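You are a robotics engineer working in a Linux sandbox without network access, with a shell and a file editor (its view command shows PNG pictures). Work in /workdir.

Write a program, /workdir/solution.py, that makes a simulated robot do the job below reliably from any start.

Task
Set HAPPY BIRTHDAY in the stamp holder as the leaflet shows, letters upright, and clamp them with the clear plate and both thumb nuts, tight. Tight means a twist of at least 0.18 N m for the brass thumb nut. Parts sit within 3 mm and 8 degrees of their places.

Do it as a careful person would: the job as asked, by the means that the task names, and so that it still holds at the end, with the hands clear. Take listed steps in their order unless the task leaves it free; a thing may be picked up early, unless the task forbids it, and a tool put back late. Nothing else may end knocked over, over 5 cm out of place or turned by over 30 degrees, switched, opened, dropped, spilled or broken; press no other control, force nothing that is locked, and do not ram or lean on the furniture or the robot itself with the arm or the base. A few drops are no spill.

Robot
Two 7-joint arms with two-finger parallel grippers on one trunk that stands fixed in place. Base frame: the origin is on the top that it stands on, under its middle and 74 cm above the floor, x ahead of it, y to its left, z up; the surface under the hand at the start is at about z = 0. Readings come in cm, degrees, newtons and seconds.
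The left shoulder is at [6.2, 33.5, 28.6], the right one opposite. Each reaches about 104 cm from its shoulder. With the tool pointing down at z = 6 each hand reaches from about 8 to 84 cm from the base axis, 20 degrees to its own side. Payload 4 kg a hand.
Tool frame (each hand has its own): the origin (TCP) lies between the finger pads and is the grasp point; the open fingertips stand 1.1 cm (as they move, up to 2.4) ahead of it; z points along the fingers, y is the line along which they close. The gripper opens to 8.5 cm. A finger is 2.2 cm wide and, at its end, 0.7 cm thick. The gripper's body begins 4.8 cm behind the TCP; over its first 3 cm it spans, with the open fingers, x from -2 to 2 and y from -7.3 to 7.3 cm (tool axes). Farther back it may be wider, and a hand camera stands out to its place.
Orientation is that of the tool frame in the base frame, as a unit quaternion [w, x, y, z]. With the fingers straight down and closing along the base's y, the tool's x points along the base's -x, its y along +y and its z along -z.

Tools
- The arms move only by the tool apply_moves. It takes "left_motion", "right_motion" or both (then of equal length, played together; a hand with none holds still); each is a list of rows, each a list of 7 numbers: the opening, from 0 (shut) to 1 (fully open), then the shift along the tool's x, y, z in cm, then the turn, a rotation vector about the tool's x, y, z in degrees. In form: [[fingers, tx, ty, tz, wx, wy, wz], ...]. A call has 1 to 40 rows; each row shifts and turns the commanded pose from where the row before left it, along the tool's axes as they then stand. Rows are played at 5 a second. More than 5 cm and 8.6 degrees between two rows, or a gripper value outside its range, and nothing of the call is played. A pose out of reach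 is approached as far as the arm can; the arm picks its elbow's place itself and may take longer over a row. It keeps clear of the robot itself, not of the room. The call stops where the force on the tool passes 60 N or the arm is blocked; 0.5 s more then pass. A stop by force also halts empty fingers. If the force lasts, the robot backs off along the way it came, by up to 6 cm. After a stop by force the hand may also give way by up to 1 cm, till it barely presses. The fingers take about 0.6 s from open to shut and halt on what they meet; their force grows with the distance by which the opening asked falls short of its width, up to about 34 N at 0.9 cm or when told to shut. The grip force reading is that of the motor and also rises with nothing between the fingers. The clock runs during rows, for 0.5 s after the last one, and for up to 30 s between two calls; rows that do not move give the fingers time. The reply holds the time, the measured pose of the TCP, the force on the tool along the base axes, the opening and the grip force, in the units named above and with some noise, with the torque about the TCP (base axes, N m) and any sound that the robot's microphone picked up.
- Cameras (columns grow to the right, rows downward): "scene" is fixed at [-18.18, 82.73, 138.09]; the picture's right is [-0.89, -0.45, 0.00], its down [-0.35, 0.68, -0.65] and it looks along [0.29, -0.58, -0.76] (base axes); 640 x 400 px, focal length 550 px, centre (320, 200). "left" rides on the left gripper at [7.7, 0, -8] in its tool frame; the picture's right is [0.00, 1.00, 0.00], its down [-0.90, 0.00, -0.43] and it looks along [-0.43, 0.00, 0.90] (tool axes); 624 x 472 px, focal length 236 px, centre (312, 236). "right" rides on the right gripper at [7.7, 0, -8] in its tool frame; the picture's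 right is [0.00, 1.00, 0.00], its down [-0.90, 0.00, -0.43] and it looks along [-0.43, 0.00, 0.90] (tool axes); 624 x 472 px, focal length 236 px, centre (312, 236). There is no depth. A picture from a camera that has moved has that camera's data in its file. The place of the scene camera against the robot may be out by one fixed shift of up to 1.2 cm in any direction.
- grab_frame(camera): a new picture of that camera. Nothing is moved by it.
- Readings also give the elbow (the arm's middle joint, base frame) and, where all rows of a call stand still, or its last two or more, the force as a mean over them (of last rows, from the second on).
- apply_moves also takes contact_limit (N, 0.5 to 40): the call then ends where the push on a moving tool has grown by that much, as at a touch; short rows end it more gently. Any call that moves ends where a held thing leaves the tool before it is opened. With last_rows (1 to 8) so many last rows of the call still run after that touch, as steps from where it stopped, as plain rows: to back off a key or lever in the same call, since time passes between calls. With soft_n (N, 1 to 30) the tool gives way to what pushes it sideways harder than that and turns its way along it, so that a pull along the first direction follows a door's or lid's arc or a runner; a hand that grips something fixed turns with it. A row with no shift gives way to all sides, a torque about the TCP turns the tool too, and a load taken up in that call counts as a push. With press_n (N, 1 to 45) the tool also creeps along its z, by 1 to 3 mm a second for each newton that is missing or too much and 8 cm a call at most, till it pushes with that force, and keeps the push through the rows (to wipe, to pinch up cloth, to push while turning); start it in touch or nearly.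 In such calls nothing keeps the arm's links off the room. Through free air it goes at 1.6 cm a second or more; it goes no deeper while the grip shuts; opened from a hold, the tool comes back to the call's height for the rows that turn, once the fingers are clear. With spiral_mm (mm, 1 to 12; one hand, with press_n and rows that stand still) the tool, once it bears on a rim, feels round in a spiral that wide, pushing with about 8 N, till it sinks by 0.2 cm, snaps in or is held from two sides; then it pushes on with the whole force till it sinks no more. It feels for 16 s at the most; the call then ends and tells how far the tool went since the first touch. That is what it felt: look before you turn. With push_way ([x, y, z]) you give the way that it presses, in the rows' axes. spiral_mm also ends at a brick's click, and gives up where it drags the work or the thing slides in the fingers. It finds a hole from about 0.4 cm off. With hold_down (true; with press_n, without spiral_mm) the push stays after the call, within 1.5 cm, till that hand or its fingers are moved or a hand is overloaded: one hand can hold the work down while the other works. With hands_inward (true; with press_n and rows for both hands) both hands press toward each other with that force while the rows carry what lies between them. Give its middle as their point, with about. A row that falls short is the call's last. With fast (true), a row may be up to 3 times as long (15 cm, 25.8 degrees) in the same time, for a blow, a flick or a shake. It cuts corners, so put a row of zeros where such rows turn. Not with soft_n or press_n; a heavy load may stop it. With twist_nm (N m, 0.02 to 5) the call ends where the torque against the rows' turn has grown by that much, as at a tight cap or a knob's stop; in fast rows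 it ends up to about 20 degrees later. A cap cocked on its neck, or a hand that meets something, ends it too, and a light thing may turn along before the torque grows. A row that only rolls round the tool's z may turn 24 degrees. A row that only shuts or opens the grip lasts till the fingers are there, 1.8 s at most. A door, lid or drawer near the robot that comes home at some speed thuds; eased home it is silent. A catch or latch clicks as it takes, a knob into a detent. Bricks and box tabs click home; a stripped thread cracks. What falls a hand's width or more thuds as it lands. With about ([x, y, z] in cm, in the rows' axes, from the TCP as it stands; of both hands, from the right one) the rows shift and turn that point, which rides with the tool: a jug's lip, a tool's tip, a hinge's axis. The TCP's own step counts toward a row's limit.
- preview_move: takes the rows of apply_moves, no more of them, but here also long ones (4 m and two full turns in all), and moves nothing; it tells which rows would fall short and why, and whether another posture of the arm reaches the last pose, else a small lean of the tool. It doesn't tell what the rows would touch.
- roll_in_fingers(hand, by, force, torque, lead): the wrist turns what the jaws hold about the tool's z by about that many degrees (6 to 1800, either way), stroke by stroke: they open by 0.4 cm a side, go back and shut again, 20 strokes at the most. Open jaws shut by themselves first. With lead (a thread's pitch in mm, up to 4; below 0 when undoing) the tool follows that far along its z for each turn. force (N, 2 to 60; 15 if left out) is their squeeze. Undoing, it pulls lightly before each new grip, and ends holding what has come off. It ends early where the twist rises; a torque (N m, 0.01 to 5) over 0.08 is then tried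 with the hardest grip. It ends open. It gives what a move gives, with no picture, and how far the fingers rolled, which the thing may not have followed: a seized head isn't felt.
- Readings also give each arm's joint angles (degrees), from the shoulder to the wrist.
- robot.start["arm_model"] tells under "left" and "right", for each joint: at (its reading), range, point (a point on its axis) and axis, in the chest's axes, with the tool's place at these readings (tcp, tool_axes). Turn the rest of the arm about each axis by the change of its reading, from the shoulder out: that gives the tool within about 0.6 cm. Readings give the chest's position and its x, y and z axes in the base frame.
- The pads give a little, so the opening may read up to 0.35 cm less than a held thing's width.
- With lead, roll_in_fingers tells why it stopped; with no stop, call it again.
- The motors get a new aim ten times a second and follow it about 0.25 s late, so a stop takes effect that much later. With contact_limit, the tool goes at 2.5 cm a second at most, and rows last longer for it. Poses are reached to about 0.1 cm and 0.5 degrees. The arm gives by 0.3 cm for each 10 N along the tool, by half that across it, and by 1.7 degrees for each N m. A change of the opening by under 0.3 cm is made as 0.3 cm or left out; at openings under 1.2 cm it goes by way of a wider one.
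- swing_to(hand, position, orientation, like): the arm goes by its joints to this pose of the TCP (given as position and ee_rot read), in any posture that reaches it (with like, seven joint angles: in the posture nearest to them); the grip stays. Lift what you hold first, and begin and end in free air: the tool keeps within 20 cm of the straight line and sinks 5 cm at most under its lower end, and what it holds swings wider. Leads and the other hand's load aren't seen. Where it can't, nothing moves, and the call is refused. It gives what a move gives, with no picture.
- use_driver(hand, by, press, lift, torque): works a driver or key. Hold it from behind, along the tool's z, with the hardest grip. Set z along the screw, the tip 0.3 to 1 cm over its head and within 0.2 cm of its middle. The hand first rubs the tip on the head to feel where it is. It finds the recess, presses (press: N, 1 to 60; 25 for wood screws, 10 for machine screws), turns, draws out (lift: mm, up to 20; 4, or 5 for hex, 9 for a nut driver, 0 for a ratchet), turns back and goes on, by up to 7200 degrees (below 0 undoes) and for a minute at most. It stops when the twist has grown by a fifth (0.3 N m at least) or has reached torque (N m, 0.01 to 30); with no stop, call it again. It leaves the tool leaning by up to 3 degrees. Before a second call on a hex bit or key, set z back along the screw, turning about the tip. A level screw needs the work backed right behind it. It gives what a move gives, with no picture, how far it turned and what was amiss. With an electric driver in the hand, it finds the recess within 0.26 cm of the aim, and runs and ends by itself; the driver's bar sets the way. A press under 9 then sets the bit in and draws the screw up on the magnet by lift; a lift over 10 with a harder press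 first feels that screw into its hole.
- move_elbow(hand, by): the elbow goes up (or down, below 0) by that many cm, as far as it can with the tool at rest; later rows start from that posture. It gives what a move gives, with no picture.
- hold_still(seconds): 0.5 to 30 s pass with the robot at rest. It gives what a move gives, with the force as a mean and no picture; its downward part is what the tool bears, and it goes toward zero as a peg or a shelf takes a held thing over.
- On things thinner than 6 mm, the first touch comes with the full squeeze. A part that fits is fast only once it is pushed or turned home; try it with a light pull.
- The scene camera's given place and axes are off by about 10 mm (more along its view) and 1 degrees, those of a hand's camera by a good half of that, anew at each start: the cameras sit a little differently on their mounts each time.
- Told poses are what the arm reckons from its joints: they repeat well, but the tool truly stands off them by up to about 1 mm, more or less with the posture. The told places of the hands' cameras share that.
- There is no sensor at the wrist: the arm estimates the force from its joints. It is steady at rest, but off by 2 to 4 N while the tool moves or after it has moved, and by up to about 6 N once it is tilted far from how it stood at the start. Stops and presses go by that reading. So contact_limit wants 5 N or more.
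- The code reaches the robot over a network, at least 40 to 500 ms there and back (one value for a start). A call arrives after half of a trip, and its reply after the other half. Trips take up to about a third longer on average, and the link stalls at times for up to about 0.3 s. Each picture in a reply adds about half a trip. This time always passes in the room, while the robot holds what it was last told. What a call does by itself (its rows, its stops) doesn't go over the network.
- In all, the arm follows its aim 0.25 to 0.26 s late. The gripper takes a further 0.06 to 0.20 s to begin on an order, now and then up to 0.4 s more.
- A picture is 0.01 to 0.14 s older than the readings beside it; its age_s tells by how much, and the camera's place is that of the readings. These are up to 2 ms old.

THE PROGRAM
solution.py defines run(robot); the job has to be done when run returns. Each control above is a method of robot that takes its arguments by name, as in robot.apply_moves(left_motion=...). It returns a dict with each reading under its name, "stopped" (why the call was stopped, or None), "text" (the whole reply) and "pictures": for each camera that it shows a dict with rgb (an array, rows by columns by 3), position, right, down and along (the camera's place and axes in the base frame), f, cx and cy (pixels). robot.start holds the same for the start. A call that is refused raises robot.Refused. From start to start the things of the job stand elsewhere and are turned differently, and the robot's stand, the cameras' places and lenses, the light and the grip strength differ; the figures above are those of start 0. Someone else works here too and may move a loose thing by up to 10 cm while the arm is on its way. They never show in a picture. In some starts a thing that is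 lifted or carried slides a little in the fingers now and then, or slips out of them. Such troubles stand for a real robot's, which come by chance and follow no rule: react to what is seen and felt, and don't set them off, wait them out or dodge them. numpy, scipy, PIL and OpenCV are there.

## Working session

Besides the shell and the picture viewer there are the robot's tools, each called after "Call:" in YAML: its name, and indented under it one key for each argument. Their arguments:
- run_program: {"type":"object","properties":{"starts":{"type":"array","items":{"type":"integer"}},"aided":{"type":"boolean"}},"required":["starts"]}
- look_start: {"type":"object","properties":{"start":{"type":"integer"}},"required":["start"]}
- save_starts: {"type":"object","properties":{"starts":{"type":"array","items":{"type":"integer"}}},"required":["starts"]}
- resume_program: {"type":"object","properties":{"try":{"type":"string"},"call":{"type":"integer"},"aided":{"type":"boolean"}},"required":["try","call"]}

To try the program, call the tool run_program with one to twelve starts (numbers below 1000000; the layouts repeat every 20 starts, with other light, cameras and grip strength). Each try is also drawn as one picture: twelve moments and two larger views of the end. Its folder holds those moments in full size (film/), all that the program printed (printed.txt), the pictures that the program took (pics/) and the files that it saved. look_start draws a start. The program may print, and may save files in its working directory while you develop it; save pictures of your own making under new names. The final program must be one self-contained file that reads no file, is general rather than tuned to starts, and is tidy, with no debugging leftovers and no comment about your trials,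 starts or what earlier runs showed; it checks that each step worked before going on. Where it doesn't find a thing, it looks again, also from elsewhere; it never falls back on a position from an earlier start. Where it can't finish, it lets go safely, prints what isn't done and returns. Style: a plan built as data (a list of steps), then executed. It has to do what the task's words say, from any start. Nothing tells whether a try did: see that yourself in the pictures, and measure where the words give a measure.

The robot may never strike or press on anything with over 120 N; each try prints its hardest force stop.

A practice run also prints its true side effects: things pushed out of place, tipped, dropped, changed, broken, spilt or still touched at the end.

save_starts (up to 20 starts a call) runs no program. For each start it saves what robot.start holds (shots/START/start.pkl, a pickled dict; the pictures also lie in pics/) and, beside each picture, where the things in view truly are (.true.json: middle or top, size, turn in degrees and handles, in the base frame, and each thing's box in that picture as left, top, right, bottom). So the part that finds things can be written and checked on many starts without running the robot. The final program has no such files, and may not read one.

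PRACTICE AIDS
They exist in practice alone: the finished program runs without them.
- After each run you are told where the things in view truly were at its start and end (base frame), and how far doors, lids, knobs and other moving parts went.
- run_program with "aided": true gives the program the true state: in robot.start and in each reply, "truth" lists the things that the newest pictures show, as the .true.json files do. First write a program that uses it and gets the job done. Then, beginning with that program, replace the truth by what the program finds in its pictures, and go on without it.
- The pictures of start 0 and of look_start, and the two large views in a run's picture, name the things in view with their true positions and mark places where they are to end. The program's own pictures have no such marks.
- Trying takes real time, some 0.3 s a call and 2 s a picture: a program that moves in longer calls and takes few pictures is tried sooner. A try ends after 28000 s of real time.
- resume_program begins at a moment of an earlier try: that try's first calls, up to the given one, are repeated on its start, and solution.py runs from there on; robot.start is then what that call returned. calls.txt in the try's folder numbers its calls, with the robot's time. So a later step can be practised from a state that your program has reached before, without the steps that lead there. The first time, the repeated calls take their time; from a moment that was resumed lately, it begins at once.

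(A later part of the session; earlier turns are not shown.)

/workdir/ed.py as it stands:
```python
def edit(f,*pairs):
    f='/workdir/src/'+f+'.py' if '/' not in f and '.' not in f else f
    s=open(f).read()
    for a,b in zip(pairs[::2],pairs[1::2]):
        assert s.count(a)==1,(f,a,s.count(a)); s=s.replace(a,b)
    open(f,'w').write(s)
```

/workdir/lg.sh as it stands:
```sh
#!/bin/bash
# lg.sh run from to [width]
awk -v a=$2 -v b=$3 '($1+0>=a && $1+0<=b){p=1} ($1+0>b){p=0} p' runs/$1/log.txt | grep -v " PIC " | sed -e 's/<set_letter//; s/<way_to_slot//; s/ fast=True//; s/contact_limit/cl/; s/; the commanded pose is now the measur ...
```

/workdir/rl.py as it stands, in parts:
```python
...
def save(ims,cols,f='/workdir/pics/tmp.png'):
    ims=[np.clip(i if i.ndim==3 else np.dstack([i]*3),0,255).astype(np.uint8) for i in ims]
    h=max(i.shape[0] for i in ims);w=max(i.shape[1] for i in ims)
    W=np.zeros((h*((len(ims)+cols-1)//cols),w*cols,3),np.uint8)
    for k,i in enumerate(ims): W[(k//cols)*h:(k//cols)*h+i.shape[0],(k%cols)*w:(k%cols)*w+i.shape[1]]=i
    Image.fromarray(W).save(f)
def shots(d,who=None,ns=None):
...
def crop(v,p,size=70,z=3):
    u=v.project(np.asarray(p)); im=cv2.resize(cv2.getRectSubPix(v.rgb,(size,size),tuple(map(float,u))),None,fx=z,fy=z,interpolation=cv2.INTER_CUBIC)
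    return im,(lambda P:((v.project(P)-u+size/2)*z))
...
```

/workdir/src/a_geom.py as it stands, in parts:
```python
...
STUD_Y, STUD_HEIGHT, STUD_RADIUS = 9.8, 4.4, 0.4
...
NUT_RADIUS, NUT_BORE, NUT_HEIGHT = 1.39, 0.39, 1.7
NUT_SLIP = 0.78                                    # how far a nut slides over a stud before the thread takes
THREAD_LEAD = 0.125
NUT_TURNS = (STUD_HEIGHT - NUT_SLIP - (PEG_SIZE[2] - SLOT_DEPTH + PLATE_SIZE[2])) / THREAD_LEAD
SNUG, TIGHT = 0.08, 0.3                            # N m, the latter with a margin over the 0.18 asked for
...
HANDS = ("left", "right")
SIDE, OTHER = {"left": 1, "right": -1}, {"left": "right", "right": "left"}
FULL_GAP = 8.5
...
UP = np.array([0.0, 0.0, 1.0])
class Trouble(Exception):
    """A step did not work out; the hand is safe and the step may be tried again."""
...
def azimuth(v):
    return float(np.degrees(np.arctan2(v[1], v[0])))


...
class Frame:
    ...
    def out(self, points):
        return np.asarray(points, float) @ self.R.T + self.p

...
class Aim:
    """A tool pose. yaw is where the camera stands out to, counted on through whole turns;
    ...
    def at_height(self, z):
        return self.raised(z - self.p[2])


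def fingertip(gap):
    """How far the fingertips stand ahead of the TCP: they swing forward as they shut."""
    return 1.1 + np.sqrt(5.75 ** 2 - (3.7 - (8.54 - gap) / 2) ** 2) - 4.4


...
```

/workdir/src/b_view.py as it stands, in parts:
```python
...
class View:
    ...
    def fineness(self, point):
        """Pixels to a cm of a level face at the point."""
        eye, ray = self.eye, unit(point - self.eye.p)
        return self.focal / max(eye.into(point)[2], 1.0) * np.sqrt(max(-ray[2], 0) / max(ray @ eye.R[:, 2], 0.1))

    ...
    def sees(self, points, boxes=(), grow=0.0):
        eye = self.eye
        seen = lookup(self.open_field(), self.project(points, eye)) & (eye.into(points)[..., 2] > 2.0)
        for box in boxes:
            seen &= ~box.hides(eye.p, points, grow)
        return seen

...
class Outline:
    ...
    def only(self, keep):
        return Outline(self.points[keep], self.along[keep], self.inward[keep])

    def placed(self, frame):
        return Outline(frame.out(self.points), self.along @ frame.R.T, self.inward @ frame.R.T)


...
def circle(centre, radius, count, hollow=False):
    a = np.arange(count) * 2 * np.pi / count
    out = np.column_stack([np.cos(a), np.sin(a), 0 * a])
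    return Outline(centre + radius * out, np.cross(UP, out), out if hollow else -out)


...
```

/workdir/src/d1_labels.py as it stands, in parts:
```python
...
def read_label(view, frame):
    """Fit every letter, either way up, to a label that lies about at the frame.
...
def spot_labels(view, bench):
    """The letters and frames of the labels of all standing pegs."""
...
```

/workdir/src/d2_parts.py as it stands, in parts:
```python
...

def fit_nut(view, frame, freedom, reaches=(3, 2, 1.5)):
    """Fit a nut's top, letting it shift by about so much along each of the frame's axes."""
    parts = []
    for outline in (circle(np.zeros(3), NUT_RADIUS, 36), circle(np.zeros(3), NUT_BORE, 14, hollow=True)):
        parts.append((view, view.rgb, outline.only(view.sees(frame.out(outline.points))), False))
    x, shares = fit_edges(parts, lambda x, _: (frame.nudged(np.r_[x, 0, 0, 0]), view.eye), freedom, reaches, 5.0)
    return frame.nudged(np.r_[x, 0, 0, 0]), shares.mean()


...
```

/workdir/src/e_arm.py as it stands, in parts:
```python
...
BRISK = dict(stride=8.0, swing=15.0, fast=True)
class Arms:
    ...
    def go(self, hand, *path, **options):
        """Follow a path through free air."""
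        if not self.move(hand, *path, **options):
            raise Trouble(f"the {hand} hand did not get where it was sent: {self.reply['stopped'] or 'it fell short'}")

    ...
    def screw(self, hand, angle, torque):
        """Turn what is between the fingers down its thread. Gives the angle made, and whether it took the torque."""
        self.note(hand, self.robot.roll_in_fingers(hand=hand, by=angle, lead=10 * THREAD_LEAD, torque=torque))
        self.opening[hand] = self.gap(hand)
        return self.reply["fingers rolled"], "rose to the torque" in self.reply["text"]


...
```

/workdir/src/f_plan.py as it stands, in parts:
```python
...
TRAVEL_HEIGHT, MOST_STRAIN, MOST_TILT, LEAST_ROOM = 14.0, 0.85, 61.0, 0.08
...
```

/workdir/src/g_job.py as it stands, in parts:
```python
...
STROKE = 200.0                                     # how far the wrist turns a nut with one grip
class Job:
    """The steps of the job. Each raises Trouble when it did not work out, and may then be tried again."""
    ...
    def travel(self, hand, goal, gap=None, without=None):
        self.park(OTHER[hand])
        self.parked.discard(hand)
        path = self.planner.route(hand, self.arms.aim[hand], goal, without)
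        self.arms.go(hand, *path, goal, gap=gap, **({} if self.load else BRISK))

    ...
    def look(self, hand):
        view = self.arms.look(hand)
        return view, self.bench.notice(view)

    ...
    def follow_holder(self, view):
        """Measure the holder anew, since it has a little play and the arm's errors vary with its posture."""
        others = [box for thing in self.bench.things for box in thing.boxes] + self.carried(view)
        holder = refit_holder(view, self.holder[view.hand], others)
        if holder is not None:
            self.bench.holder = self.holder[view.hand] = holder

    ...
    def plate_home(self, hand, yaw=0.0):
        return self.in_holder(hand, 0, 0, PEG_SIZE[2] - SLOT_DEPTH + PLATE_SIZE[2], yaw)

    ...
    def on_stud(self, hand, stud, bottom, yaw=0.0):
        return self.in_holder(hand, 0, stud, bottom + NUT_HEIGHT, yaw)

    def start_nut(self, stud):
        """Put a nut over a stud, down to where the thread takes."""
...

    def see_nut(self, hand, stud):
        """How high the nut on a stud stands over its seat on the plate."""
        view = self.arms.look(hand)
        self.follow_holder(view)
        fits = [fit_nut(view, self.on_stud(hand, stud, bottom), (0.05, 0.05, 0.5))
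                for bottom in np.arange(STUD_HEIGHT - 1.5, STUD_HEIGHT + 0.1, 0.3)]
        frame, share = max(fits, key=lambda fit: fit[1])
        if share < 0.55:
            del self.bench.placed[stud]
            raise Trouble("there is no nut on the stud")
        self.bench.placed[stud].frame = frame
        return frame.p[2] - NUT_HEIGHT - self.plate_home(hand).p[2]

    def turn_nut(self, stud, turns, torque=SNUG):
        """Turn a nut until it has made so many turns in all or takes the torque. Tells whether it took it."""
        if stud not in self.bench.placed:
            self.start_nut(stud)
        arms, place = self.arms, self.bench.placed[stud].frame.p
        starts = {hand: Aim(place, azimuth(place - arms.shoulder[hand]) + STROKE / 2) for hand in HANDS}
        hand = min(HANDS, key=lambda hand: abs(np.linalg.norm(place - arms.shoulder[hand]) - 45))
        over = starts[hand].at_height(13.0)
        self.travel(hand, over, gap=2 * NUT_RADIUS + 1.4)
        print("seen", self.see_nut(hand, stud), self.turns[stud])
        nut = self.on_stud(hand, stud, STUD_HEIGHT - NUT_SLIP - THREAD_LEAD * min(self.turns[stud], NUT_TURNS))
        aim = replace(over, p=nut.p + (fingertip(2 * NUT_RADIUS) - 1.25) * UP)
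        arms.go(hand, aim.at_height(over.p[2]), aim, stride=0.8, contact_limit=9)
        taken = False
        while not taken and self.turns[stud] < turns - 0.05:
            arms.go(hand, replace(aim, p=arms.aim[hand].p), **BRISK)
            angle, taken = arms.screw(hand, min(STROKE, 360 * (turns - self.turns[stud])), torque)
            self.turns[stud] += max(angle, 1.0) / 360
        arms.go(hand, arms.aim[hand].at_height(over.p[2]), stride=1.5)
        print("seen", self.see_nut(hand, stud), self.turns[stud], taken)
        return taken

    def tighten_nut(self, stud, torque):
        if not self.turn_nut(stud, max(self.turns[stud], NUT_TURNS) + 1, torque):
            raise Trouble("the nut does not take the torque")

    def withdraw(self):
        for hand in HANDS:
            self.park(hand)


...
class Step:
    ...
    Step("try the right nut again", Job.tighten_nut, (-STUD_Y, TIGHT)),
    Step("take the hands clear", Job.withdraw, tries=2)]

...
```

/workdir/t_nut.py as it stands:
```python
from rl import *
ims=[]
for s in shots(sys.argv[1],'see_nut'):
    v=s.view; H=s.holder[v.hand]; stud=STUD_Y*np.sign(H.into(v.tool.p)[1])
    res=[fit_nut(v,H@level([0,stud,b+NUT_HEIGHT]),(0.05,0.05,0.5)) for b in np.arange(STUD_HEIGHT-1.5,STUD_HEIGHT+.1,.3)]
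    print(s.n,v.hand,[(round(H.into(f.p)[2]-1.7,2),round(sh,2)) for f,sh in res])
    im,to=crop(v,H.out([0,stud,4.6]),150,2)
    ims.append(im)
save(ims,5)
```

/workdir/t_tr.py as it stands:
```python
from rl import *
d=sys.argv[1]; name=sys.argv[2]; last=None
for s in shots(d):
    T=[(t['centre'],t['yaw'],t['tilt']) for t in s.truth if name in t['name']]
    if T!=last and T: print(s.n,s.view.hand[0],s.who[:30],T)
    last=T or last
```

```bash
cd /workdir && python3 - <<'E'
from ed import edit
s=open('src/g_job.py').read()
a=s.index('    def see_nut('); b=s.index('    def withdraw(')
s=s[:a]+'''    def see_nut(self, hand, stud):
        """Check in a picture that the nut on a stud is as far down as its count of turns says."""
        view = self.arms.look(hand)
        self.follow_holder(view)
        fits = [fit_nut(view, self.on_stud(hand, stud, bottom), (0.05, 0.05, 0.5), bore=False)
                for bottom in np.arange(STUD_HEIGHT - 1.8, STUD_HEIGHT + 0.1, 0.3)]
        frame, share = max(fits, key=lambda fit: fit[1])
        turns = (self.on_stud(hand, stud, STUD_HEIGHT - NUT_SLIP).p[2] - frame.p[2]) / THREAD_LEAD
        print("seen %.2f %.1f %.1f" % (share, turns, self.turns[stud]), end="; ")
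        if share < 0.5 and self.turns[stud] < 1:
            del self.bench.placed[stud]
            raise Trouble("there is no nut on the stud")
        if share > 0.5 and turns < self.turns[stud] - 2.5:
            self.turns[stud] = max(turns, 0.0)
            raise Trouble("the nut has not followed the fingers")

    def turn_nut(self, stud, turns, torque=SNUG):
        """Turn a nut until it has made so many turns in all or takes the torque. Tells whether it took it."""
        if stud not in self.bench.placed:
            self.start_nut(stud)
        arms, place = self.arms, self.bench.placed[stud].frame.p
        hand = min(HANDS, key=lambda hand: abs(np.linalg.norm(place - arms.shoulder[hand]) - 45))
        over = Aim(place, azimuth(place - arms.shoulder[hand]) + STROKE / 2).at_height(TRAVEL_HEIGHT - 1)
        self.travel(hand, over, gap=2 * NUT_RADIUS + 1.4)
        self.see_nut(hand, stud)
        nut = self.on_stud(hand, stud, STUD_HEIGHT - NUT_SLIP - THREAD_LEAD * min(self.turns[stud], NUT_TURNS))
        aim = replace(over, p=nut.p + (fingertip(2 * NUT_RADIUS) - 1.25) * UP)
        arms.go(hand, aim.at_height(over.p[2]), aim, stride=0.8, contact_limit=9)
        taken = False
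        while not taken and self.turns[stud] < turns - 0.05:
            arms.go(hand, replace(aim, p=arms.aim[hand].p), **BRISK)
            angle, taken = arms.screw(hand, min(STROKE, 360 * (turns - self.turns[stud])), torque)
            self.turns[stud] += max(angle, 5.0) / 360
        arms.go(hand, arms.aim[hand].at_height(over.p[2]), stride=1.5)
        self.see_nut(hand, stud)
        return taken

    def tighten_nut(self, stud, torque):
        if not self.turn_nut(stud, max(self.turns[stud], NUT_TURNS) + 1, torque):
            raise Trouble("the nut does not take the torque")
        if self.turns[stud] < NUT_TURNS - 2:
            raise Trouble("the nut sticks high over the plate")

    def check_plate(self):
        """See that the plate lies flat on the pegs, under both nuts."""
        hand = min(HANDS, key=lambda hand: hand in self.parked)
        home = self.plate_home(hand)
        self.travel(hand, Aim(home.p, self.bench.holder.yaw - 90 * SIDE[hand]).at_height(TRAVEL_HEIGHT + 2), gap=FULL_GAP)
        self.arms.look(hand)

'''+s[b:]
open('src/g_job.py','w').write(s)
edit('d2_parts','''def fit_nut(view, frame, freedom, reaches=(3, 2, 1.5)):
    """Fit a nut's top, letting it shift by about so much along each of the frame's axes."""
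    parts = []
    for outline in (circle(np.zeros(3), NUT_RADIUS, 36), circle(np.zeros(3), NUT_BORE, 14, hollow=True)):
        parts.append((view, view.rgb, outline.only(view.sees(frame.out(outline.points))), False))
''','''def fit_nut(view, frame, freedom, reaches=(3, 2, 1.5), bore=True):
    """Fit a nut's top, letting it shift by about so much along each of the frame's axes."""
    outlines = [circle(np.zeros(3), NUT_RADIUS, 36)] + bore * [circle(np.zeros(3), NUT_BORE, 14, hollow=True)]
    parts = [(view, view.rgb, outline.only(view.sees(frame.out(outline.points))), False) for outline in outlines]
''')
edit('g_job','''    Step("take the hands clear"''','''    Step("check the plate", Job.check_plate, tries=2),
    Step("take the hands clear"''')
E
sed -i 's/(0.05,0.05,0.5))/(0.05,0.05,0.5),bore=False)/; s/(round(H.into(f.p)\[2\]-1.7,2),round(sh,2))/"%.2f:%.2f"%(H.into(f.p)[2]-1.7,sh)/; s/STUD_HEIGHT-1.5/STUD_HEIGHT-1.8/' t_nut.py; python3 t_nut.py 014_start3; python3 t_tr.py 013_start7 "letter i"; for s in 0 1 3 6 7 9 11 17; do f=runs/013_start$s/log.txt; awk '/== run down the left/{exit} {print}' $f > /tmp/l.txt; echo $s feel $(grep -c " mv feel" /tmp/l.txt) mend $(grep -c "PIC.*mend" /tmp/l.txt) elbow $(grep -c move_elbow /tmp/l.txt) swing $(grep -c swing_to /tmp/l.txt) aside $(grep -c "grip<take<set_aside" /tmp/l.txt) inspect $(grep -c "PIC.*inspect" /tmp/l.txt) survey $(grep -c "PIC.*survey" /tmp/l.txt) refused $(grep -c REFUSED /tmp/l.txt); done
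```

```text
276 right ['2.47:0.53', '2.55:0.50', '3.46:0.83', '3.47:0.83', '3.48:0.83', '3.49:0.83', '4.03:0.25']
291 right ['2.28:0.53', '3.23:0.89', '3.24:0.89', '3.25:0.89', '3.26:0.89', '4.14:0.19', '4.39:0.14']
306 left ['2.55:0.50', '2.57:0.50', '3.63:0.94', '3.63:0.94', '3.64:0.94', '3.65:0.94', '4.17:0.19']
329 left ['2.95:0.92', '2.96:0.92', '2.96:0.92', '3.24:0.25', '3.78:0.25', '4.19:0.19', '4.42:0.22']
332 right ['2.60:0.50', '2.58:0.53', '3.40:0.83', '3.40:0.83', '3.41:0.83', '3.42:0.86', '3.99:0.28']
349 right ['2.86:0.94', '2.87:0.94', '2.88:0.94', '3.44:0.19', '3.53:0.28', '3.91:0.22', '3.96:0.25']
352 left ['2.91:0.97', '2.92:0.97', '2.93:0.97', '3.42:0.19', '3.46:0.22', '4.08:0.17', '4.63:0.25']
359 left ['2.85:0.89', '2.86:0.89', '2.86:0.89', '3.35:0.28', '3.53:0.22', '3.87:0.28', '4.14:0.19']
362 right ['2.79:0.83', '2.80:0.83', '2.81:0.83', '3.26:0.42', '3.50:0.28', '3.64:0.28', '4.79:0.14']
4 l look<find_holder [([22.7, 35.9, 3.5], -96.0, 0)]
170 l look<bring<put_down<set_aside< [([36.1, 14.1, 6.5], -115.0, 1)]
174 l look<look<put_down<set_aside<w [([36.2, 14.2, 3.5], -115.0, 0)]
183 r look<bring<set_letter [([20.2, 2.9, 8.3], -90.0, 1)]
187 r look<letter_faults<set_letter [([20.2, 2.9, 3.6], -90.0, 0)]
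326 l look<measure_nut<turn_nut [([20.2, 3.0, 3.6], -90.0, 0)]
343 l look<measure_nut<turn_nut [([20.3, 3.0, 3.6], -91.0, 0)]
441 l look<bring<put_down<recover [([20.2, 3.0, 3.6], -91.0, 0)]
0 feel 0 mend 0 elbow 2 swing 0 aside 2 inspect 9 survey 20 refused 0
1 feel 0 mend 0 elbow 3 swing 0 aside 0 inspect 33 survey 15 refused 0
3 feel 1 mend 0 elbow 1 swing 0 aside 1 inspect 0 survey 10 refused 0
6 feel 0 mend 0 elbow 1 swing 0 aside 1 inspect 24 survey 10 refused 0
7 feel 1 mend 0 elbow 1 swing 0 aside 2 inspect 0 survey 15 refused 0
9 feel 0 mend 0 elbow 3 swing 1 aside 0 inspect 6 survey 10 refused 0
11 feel 0 mend 0 elbow 0 swing 1 aside 0 inspect 24 survey 10 refused 0
17 feel 0 mend 0 elbow 4 swing 0 aside 0 inspect 0 survey 10 refused 0
```

```bash
cd /workdir && ./lg.sh 013_start7 136 144 170; grep -n "PIC\|^==" runs/013_start0/log.txt | awk '/survey|==/' | cut -c1-90 | sed -n 16,50p | awk '{print $1,$2,$3,$4,$5,$6}' | cut -c1-70 | head -24; python3 - <<'E'
from rl import *
ims=[]
for s in shots('013_start7',ns=range(139,144)):
    v=s.view; T=[t for t in s.bench.loose if t.name=='I'][0]
    print(s.n,s.who,T.frame.p.round(2),T.frame.yaw,v.fineness(T.frame.p),[(n,f.p.round(1)) for n,f in spot_labels(v,s.bench)],read_label(v,T.frame)[::2])
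    ims+= [v.rgb, crop(v,T.frame.p,110,4)[0]]
save(ims,2)
E
cat src/d1_labels.py
```

```text
136 t194.7 mv grip<take right=1 -> [26.16, -22.53, 6.3] y62.3 l10.2 r0.2 g1.53 F [2.0, 1.3, 1.5]  J 37 25 4 137 7 27 23
137 t196.1 mv take right=2 cl=20 -> [26.18, -22.51, 8.29] y62.3 l10.2 r0.2 g1.53 F [0.5, 1.2, 1.5]  J 37 21 4 136 6 32 24
138 t199.2 mv travel<bring right=12 -> [20.26, 4.8, 11.09] y90.1 l10.0 r-0.1 g1.53 F [1.4, 0.6, -0.8]  J 66 34 -7 101 8 55 12
140 t203.4 mv lower<seat right=13 cl=7 -> [20.19, 4.85, 6.45] y90.1 l10.1 r0.0 g1.53 F [0.9, 1.3, 1.0] STOP 13: touch J 67 39 -7 103 10 48 10
141 t204.9 mv grip<release right=1 -> [20.19, 4.85, 6.45] y90.4 l10.0 r-0.0 g2.07 F [0.7, 1.1, 0.8]  J 67 39 -7 103 10 48 10
142 t206.6 mv release right=5 -> [20.25, 4.86, 10.62] y90.2 l9.9 r0.0 g2.07 F [1.8, 2.8, 0.1]  J 66 34 -8 101 9 54 11
== set letter 7, I try 0 after call 143 cpu 13
144 t210.7 mv park<take<set_aside right=13 -> [39.32, -39.85, 16.1] y70.4 l0.1 r-0.1 g2.07 F [0.8, 1.2, -0.2]  J -2 16 12 119 -4 46 87
52:== set letter 1, H try
65:== set letter 2, A try
77:== set letter 3, P try
89:== set letter 4, P try
102:== set letter 5, Y try
115:== set letter 6, B try
127:== set letter 7, I try
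181:== set letter 8, R try
194:== set letter 9, T try
207:== set letter 10, H try
220:== set letter 11, D try
233:== set letter 12, A try
235:261 PIC left look<look<look_from<survey<find<way_to_slot<set_lette
237:264 PIC left look<look<look_from<survey<find<way_to_slot<set_lette
239:267 PIC left look<look<look_from<survey<find<way_to_slot<set_lette
241:270 PIC left look<look<look_from<survey<find<way_to_slot<set_lette
243:273 PIC left look<look<look_from<survey<find<way_to_slot<set_lette
246:277 PIC right look<look<look_from<survey<find<way_to_slot<set_lett
248:280 PIC right look<look<look_from<survey<find<way_to_slot<set_lett
250:283 PIC right look<look<look_from<survey<find<way_to_slot<set_lett
252:286 PIC right look<look<look_from<survey<find<way_to_slot<set_lett
254:289 PIC right look<look<look_from<survey<find<way_to_slot<set_lett
277:== set letter 13, Y try
300:== check the text try 0
139 look<bring<set_letter [22.74 35.94  5.48] -5.440118255709903 506.89107664318135 [('T', array([27.7, 11.8,  5.5])), ('H', array([24. ,  2.2,  5.6]))] ('A', np.float64(1.0))
143 look<letter_faults<set_letter [22.74 35.94  5.48] -5.440118255709903 499.46043041119657 [('T', array([27.7, 11.8,  5.5])), ('B', array([20.2,  5. ,  5.6]))] ('A', np.float64(1.0))


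# ---------------------------------------------------------------- the pegs' labels

# The letters' strokes in mm from the label's middle, as (right, up); E, K and N are spare pegs.
STROKE_WIDTH, LETTER_HEIGHT = 2.1, 11.2
STEM, RIGHT_STEM = [(-1.7, -5.6), (-1.7, 5.6)], [(1.7, -5.6), (1.7, 5.6)]
GLYPHS = {
    "A": [[(-1.95, -5.6), (-0.85, 5.6), (0.85, 5.6), (1.95, -5.6)], [(-1.6, -2.9), (1.6, -2.9)]],
    "B": [STEM, [(-1.7, 4.9), (0.9, 4.7), (1.5, 3.8), (1.5, 1.9), (0.7, 0.6), (-1.7, 0.5)],
          [(0.7, 0.6), (1.7, -0.9), (1.7, -3.5), (0.9, -4.7), (-1.7, -4.8)]],
    "D": [STEM, [(-1.7, 4.9), (0.9, 4.7), (1.6, 3.5), (1.6, -3.6), (0.9, -4.7), (-1.7, -4.9)]],
    "E": [[(1.2, 4.6), (-1.2, 4.6), (-1.2, -4.6), (1.3, -4.6)], [(-1.2, -5.6), (-1.2, 5.6)], [(-1.2, 0.1), (1.1, 0.1)]],
    "H": [STEM, RIGHT_STEM, [(-1.7, 0.4), (1.7, 0.4)]],
    "I": [[(0.0, -5.6), (0.0, 5.6)]],
    "K": [STEM, [(1.7, 5.6), (0.3, 0.3), (1.9, -5.6)]],
    "N": [STEM, RIGHT_STEM, [(-1.7, 5.6), (1.7, -5.6)]],
    "P": [STEM, [(-1.7, 4.9), (0.7, 4.7), (1.5, 3.4), (1.5, 1.0), (0.9, -0.1), (-1.7, -0.2)]],
    "R": [STEM, [(-1.7, 4.7), (0.9, 4.7), (1.5, 3.8), (1.5, 1.6), (0.6, 0.5), (-1.7, 0.6)],
          [(0.6, 0.5), (1.5, -0.9), (1.5, -5.6)]],
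    "T": [[(0.0, -5.6), (0.0, 5.6)], [(-1.5, 4.6), (1.5, 4.6)]],
    "Y": [[(-1.8, 5.6), (0.0, -1.6), (1.8, 5.6)], [(0.0, -1.6), (0.0, -5.6)]]}
LETTERS = "".join(GLYPHS)
LABEL_STEP, LABEL_MISFIT, SHADED_MISFIT = 0.05, 0.32, 0.62
LABEL_GRID = np.stack(np.meshgrid(np.arange(13, -14, -1), np.arange(11, -12, -1), [0], indexing="ij"),
                      -1)[:, :, 0] * LABEL_STEP


def draw_glyph(letter, blur):
    """The ink of a letter on the label's grid."""
    ink = np.zeros((200, 200), np.uint8)
    for stroke in GLYPHS[letter]:
        points = np.round((99.5 + np.multiply(stroke, (10, -10))) * 16).astype(np.int32)
        cv2.polylines(ink, [points], False, 255, round(STROKE_WIDTH * 10) - 1, cv2.LINE_AA, shift=4)
    ink[np.abs(np.arange(200) - 99.5) > LETTER_HEIGHT * 5] = 0
    return sample(cv2.GaussianBlur(ink / 255.0, (0, 0), blur * 100), 99.5 - LABEL_GRID[..., 1::-1] * 100)


@functools.lru_cache(maxsize=None)
def label_models(blur):
    """For each letter, the ways in which a picture of its label may vary: ink, paper and shading,
    sharpness, and small shifts and turns. Gives these and their least squares inverses."""
    x, y = LABEL_GRID[..., 0], LABEL_GRID[..., 1]
    models = []
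    for letter in LETTERS:
        ink = draw_glyph(letter, blur)
        dx, dy = np.gradient(ink, -LABEL_STEP)
        models.append([-ink, np.ones_like(x), dx, dy, x * dy - y * dx, x, y, ink - draw_glyph(letter, blur * 1.4)])
    models = np.array(models).reshape(len(LETTERS), 8, -1).transpose(0, 2, 1)
    return models, np.linalg.pinv(models)


def read_label(view, frame):
    """Fit every letter, either way up, to a label that lies about at the frame.
    Gives the best letter, its frame and how ill it fits."""
    blur = np.clip(0.62 * view.eye.into(frame.p)[2] / view.focal, 0.02, 0.1)
    models, inverses = label_models(round(float(blur), 2))
    grid = (LABEL_GRID[..., 0] + 1j * LABEL_GRID[..., 1]).ravel()
    centre = np.zeros((2, len(LETTERS), 1), complex)
    top = centre + np.array([1, -1])[:, None, None]
    for _ in range(7):
        flat = centre + top * grid
        values = sample(view.grey, view.project(frame.out(np.stack([flat.real, flat.imag, 0 * flat.real], -1))))
        fit = inverses @ values[..., None]
        ink = np.maximum(fit[:, :, 0], 1.0)
        centre += top * (np.clip(fit[:, :, 2] / ink, -0.1, 0.1) + 1j * np.clip(fit[:, :, 3] / ink, -0.1, 0.1))
        top = top * np.exp(1j * np.clip(fit[:, :, 4] / ink, -0.15, 0.15))
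    limits = np.array([9, 9, 0, 0, 0, 0.15, 0.15, 2.0])[:, None] * ink[..., None]
    fit = np.clip(fit, -limits, limits)
    misfit = (values - (models @ fit)[..., 0]).std(-1) / np.maximum(values.std(-1), 1.0)
    misfit[(ink[..., 0] < 0.45 * fit[:, :, 1, 0]) | (np.abs(centre[..., 0]) > 0.5)] = 1.0
    best = np.unravel_index(misfit.argmin(), misfit.shape)
    centre, top = centre[best][0], top[best][0]
    return LETTERS[best[1]], frame @ level([centre.real, centre.imag, 0], np.degrees(np.angle(top))), misfit[best]


def stands_out(view, frame):
    """Whether a square of a label's size is paler there than what lies around it."""
    along = np.linspace(-0.4, 0.4, 5)
    sides = [[(s * far, t, 0) if axis else (t, s * far, 0) for t in along]
             for far, axis in ((0.52, 0), (0.97, 0), (0.97, 1)) for s in (1, -1)]
    blue = sample(view.rgb[..., 2], view.project(frame.out(sides))).mean(1)
    return blue[2:].min() < 0.62 * blue[:2].min() and blue[2:].mean() < 0.85 * blue[:2].min()


def spot_labels(view, bench):
    """The letters and frames of the labels of all standing pegs."""
    scale, half = 8, (21.0, 21.0)
    plane = level([*view.eye.p[:2], bench.board + PEG_SIZE[2]])
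    flat, seen = view.patch(view.rgb.mean(2), plane, half, scale)
    ticks = (5 - np.arange(11)) / scale
    grid = np.stack(np.meshgrid(ticks, ticks, indexing="ij"), -1)
    yaws, scores = np.arange(0, 180, 15.0), []
    for yaw in yaws:
        along, across = np.abs(grid @ turn("z", yaw)[:2, :2]).transpose(2, 0, 1)
        bar = np.clip((0.6 - along) * 6, 0, 1) * np.clip((0.33 - across) * 4, 0, 1)
        paper = (np.maximum(along, across) < 0.7) * (1 - bar)
        light, dark = (cv2.filter2D(flat, -1, (k / k.sum()).astype(np.float32)) for k in (paper, bar))
        margin = (np.maximum(along, across) < 0.66) & (across > 0.45)
        margins = cv2.erode(flat, margin.astype(np.uint8), borderType=cv2.BORDER_REPLICATE)
        scores.append((np.minimum(light, 1.25 * margins) - dark) / (light + 15))
    best = np.max(scores, 0) * cv2.erode(seen.astype(np.float32), np.ones((9, 9)))
    found = []
    for row, column in peaks(best, 0.17, 9):
        p = plane.out([half[0] - (row + 0.5) / scale, half[1] - (column + 0.5) / scale, 0])
        frame = level(view.hit(view.project(p), bench.floor(p) + PEG_SIZE[2]),
                      yaws[np.argmax([score[row, column] for score in scores])])
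        if unit(view.eye.p - frame.p)[2] > 0.62 and view.fineness(frame.p) > 8 and stands_out(view, frame):
            letter, frame, misfit = read_label(view, frame)
            if misfit < LABEL_MISFIT:
                found.append((letter, frame))
    return found
```

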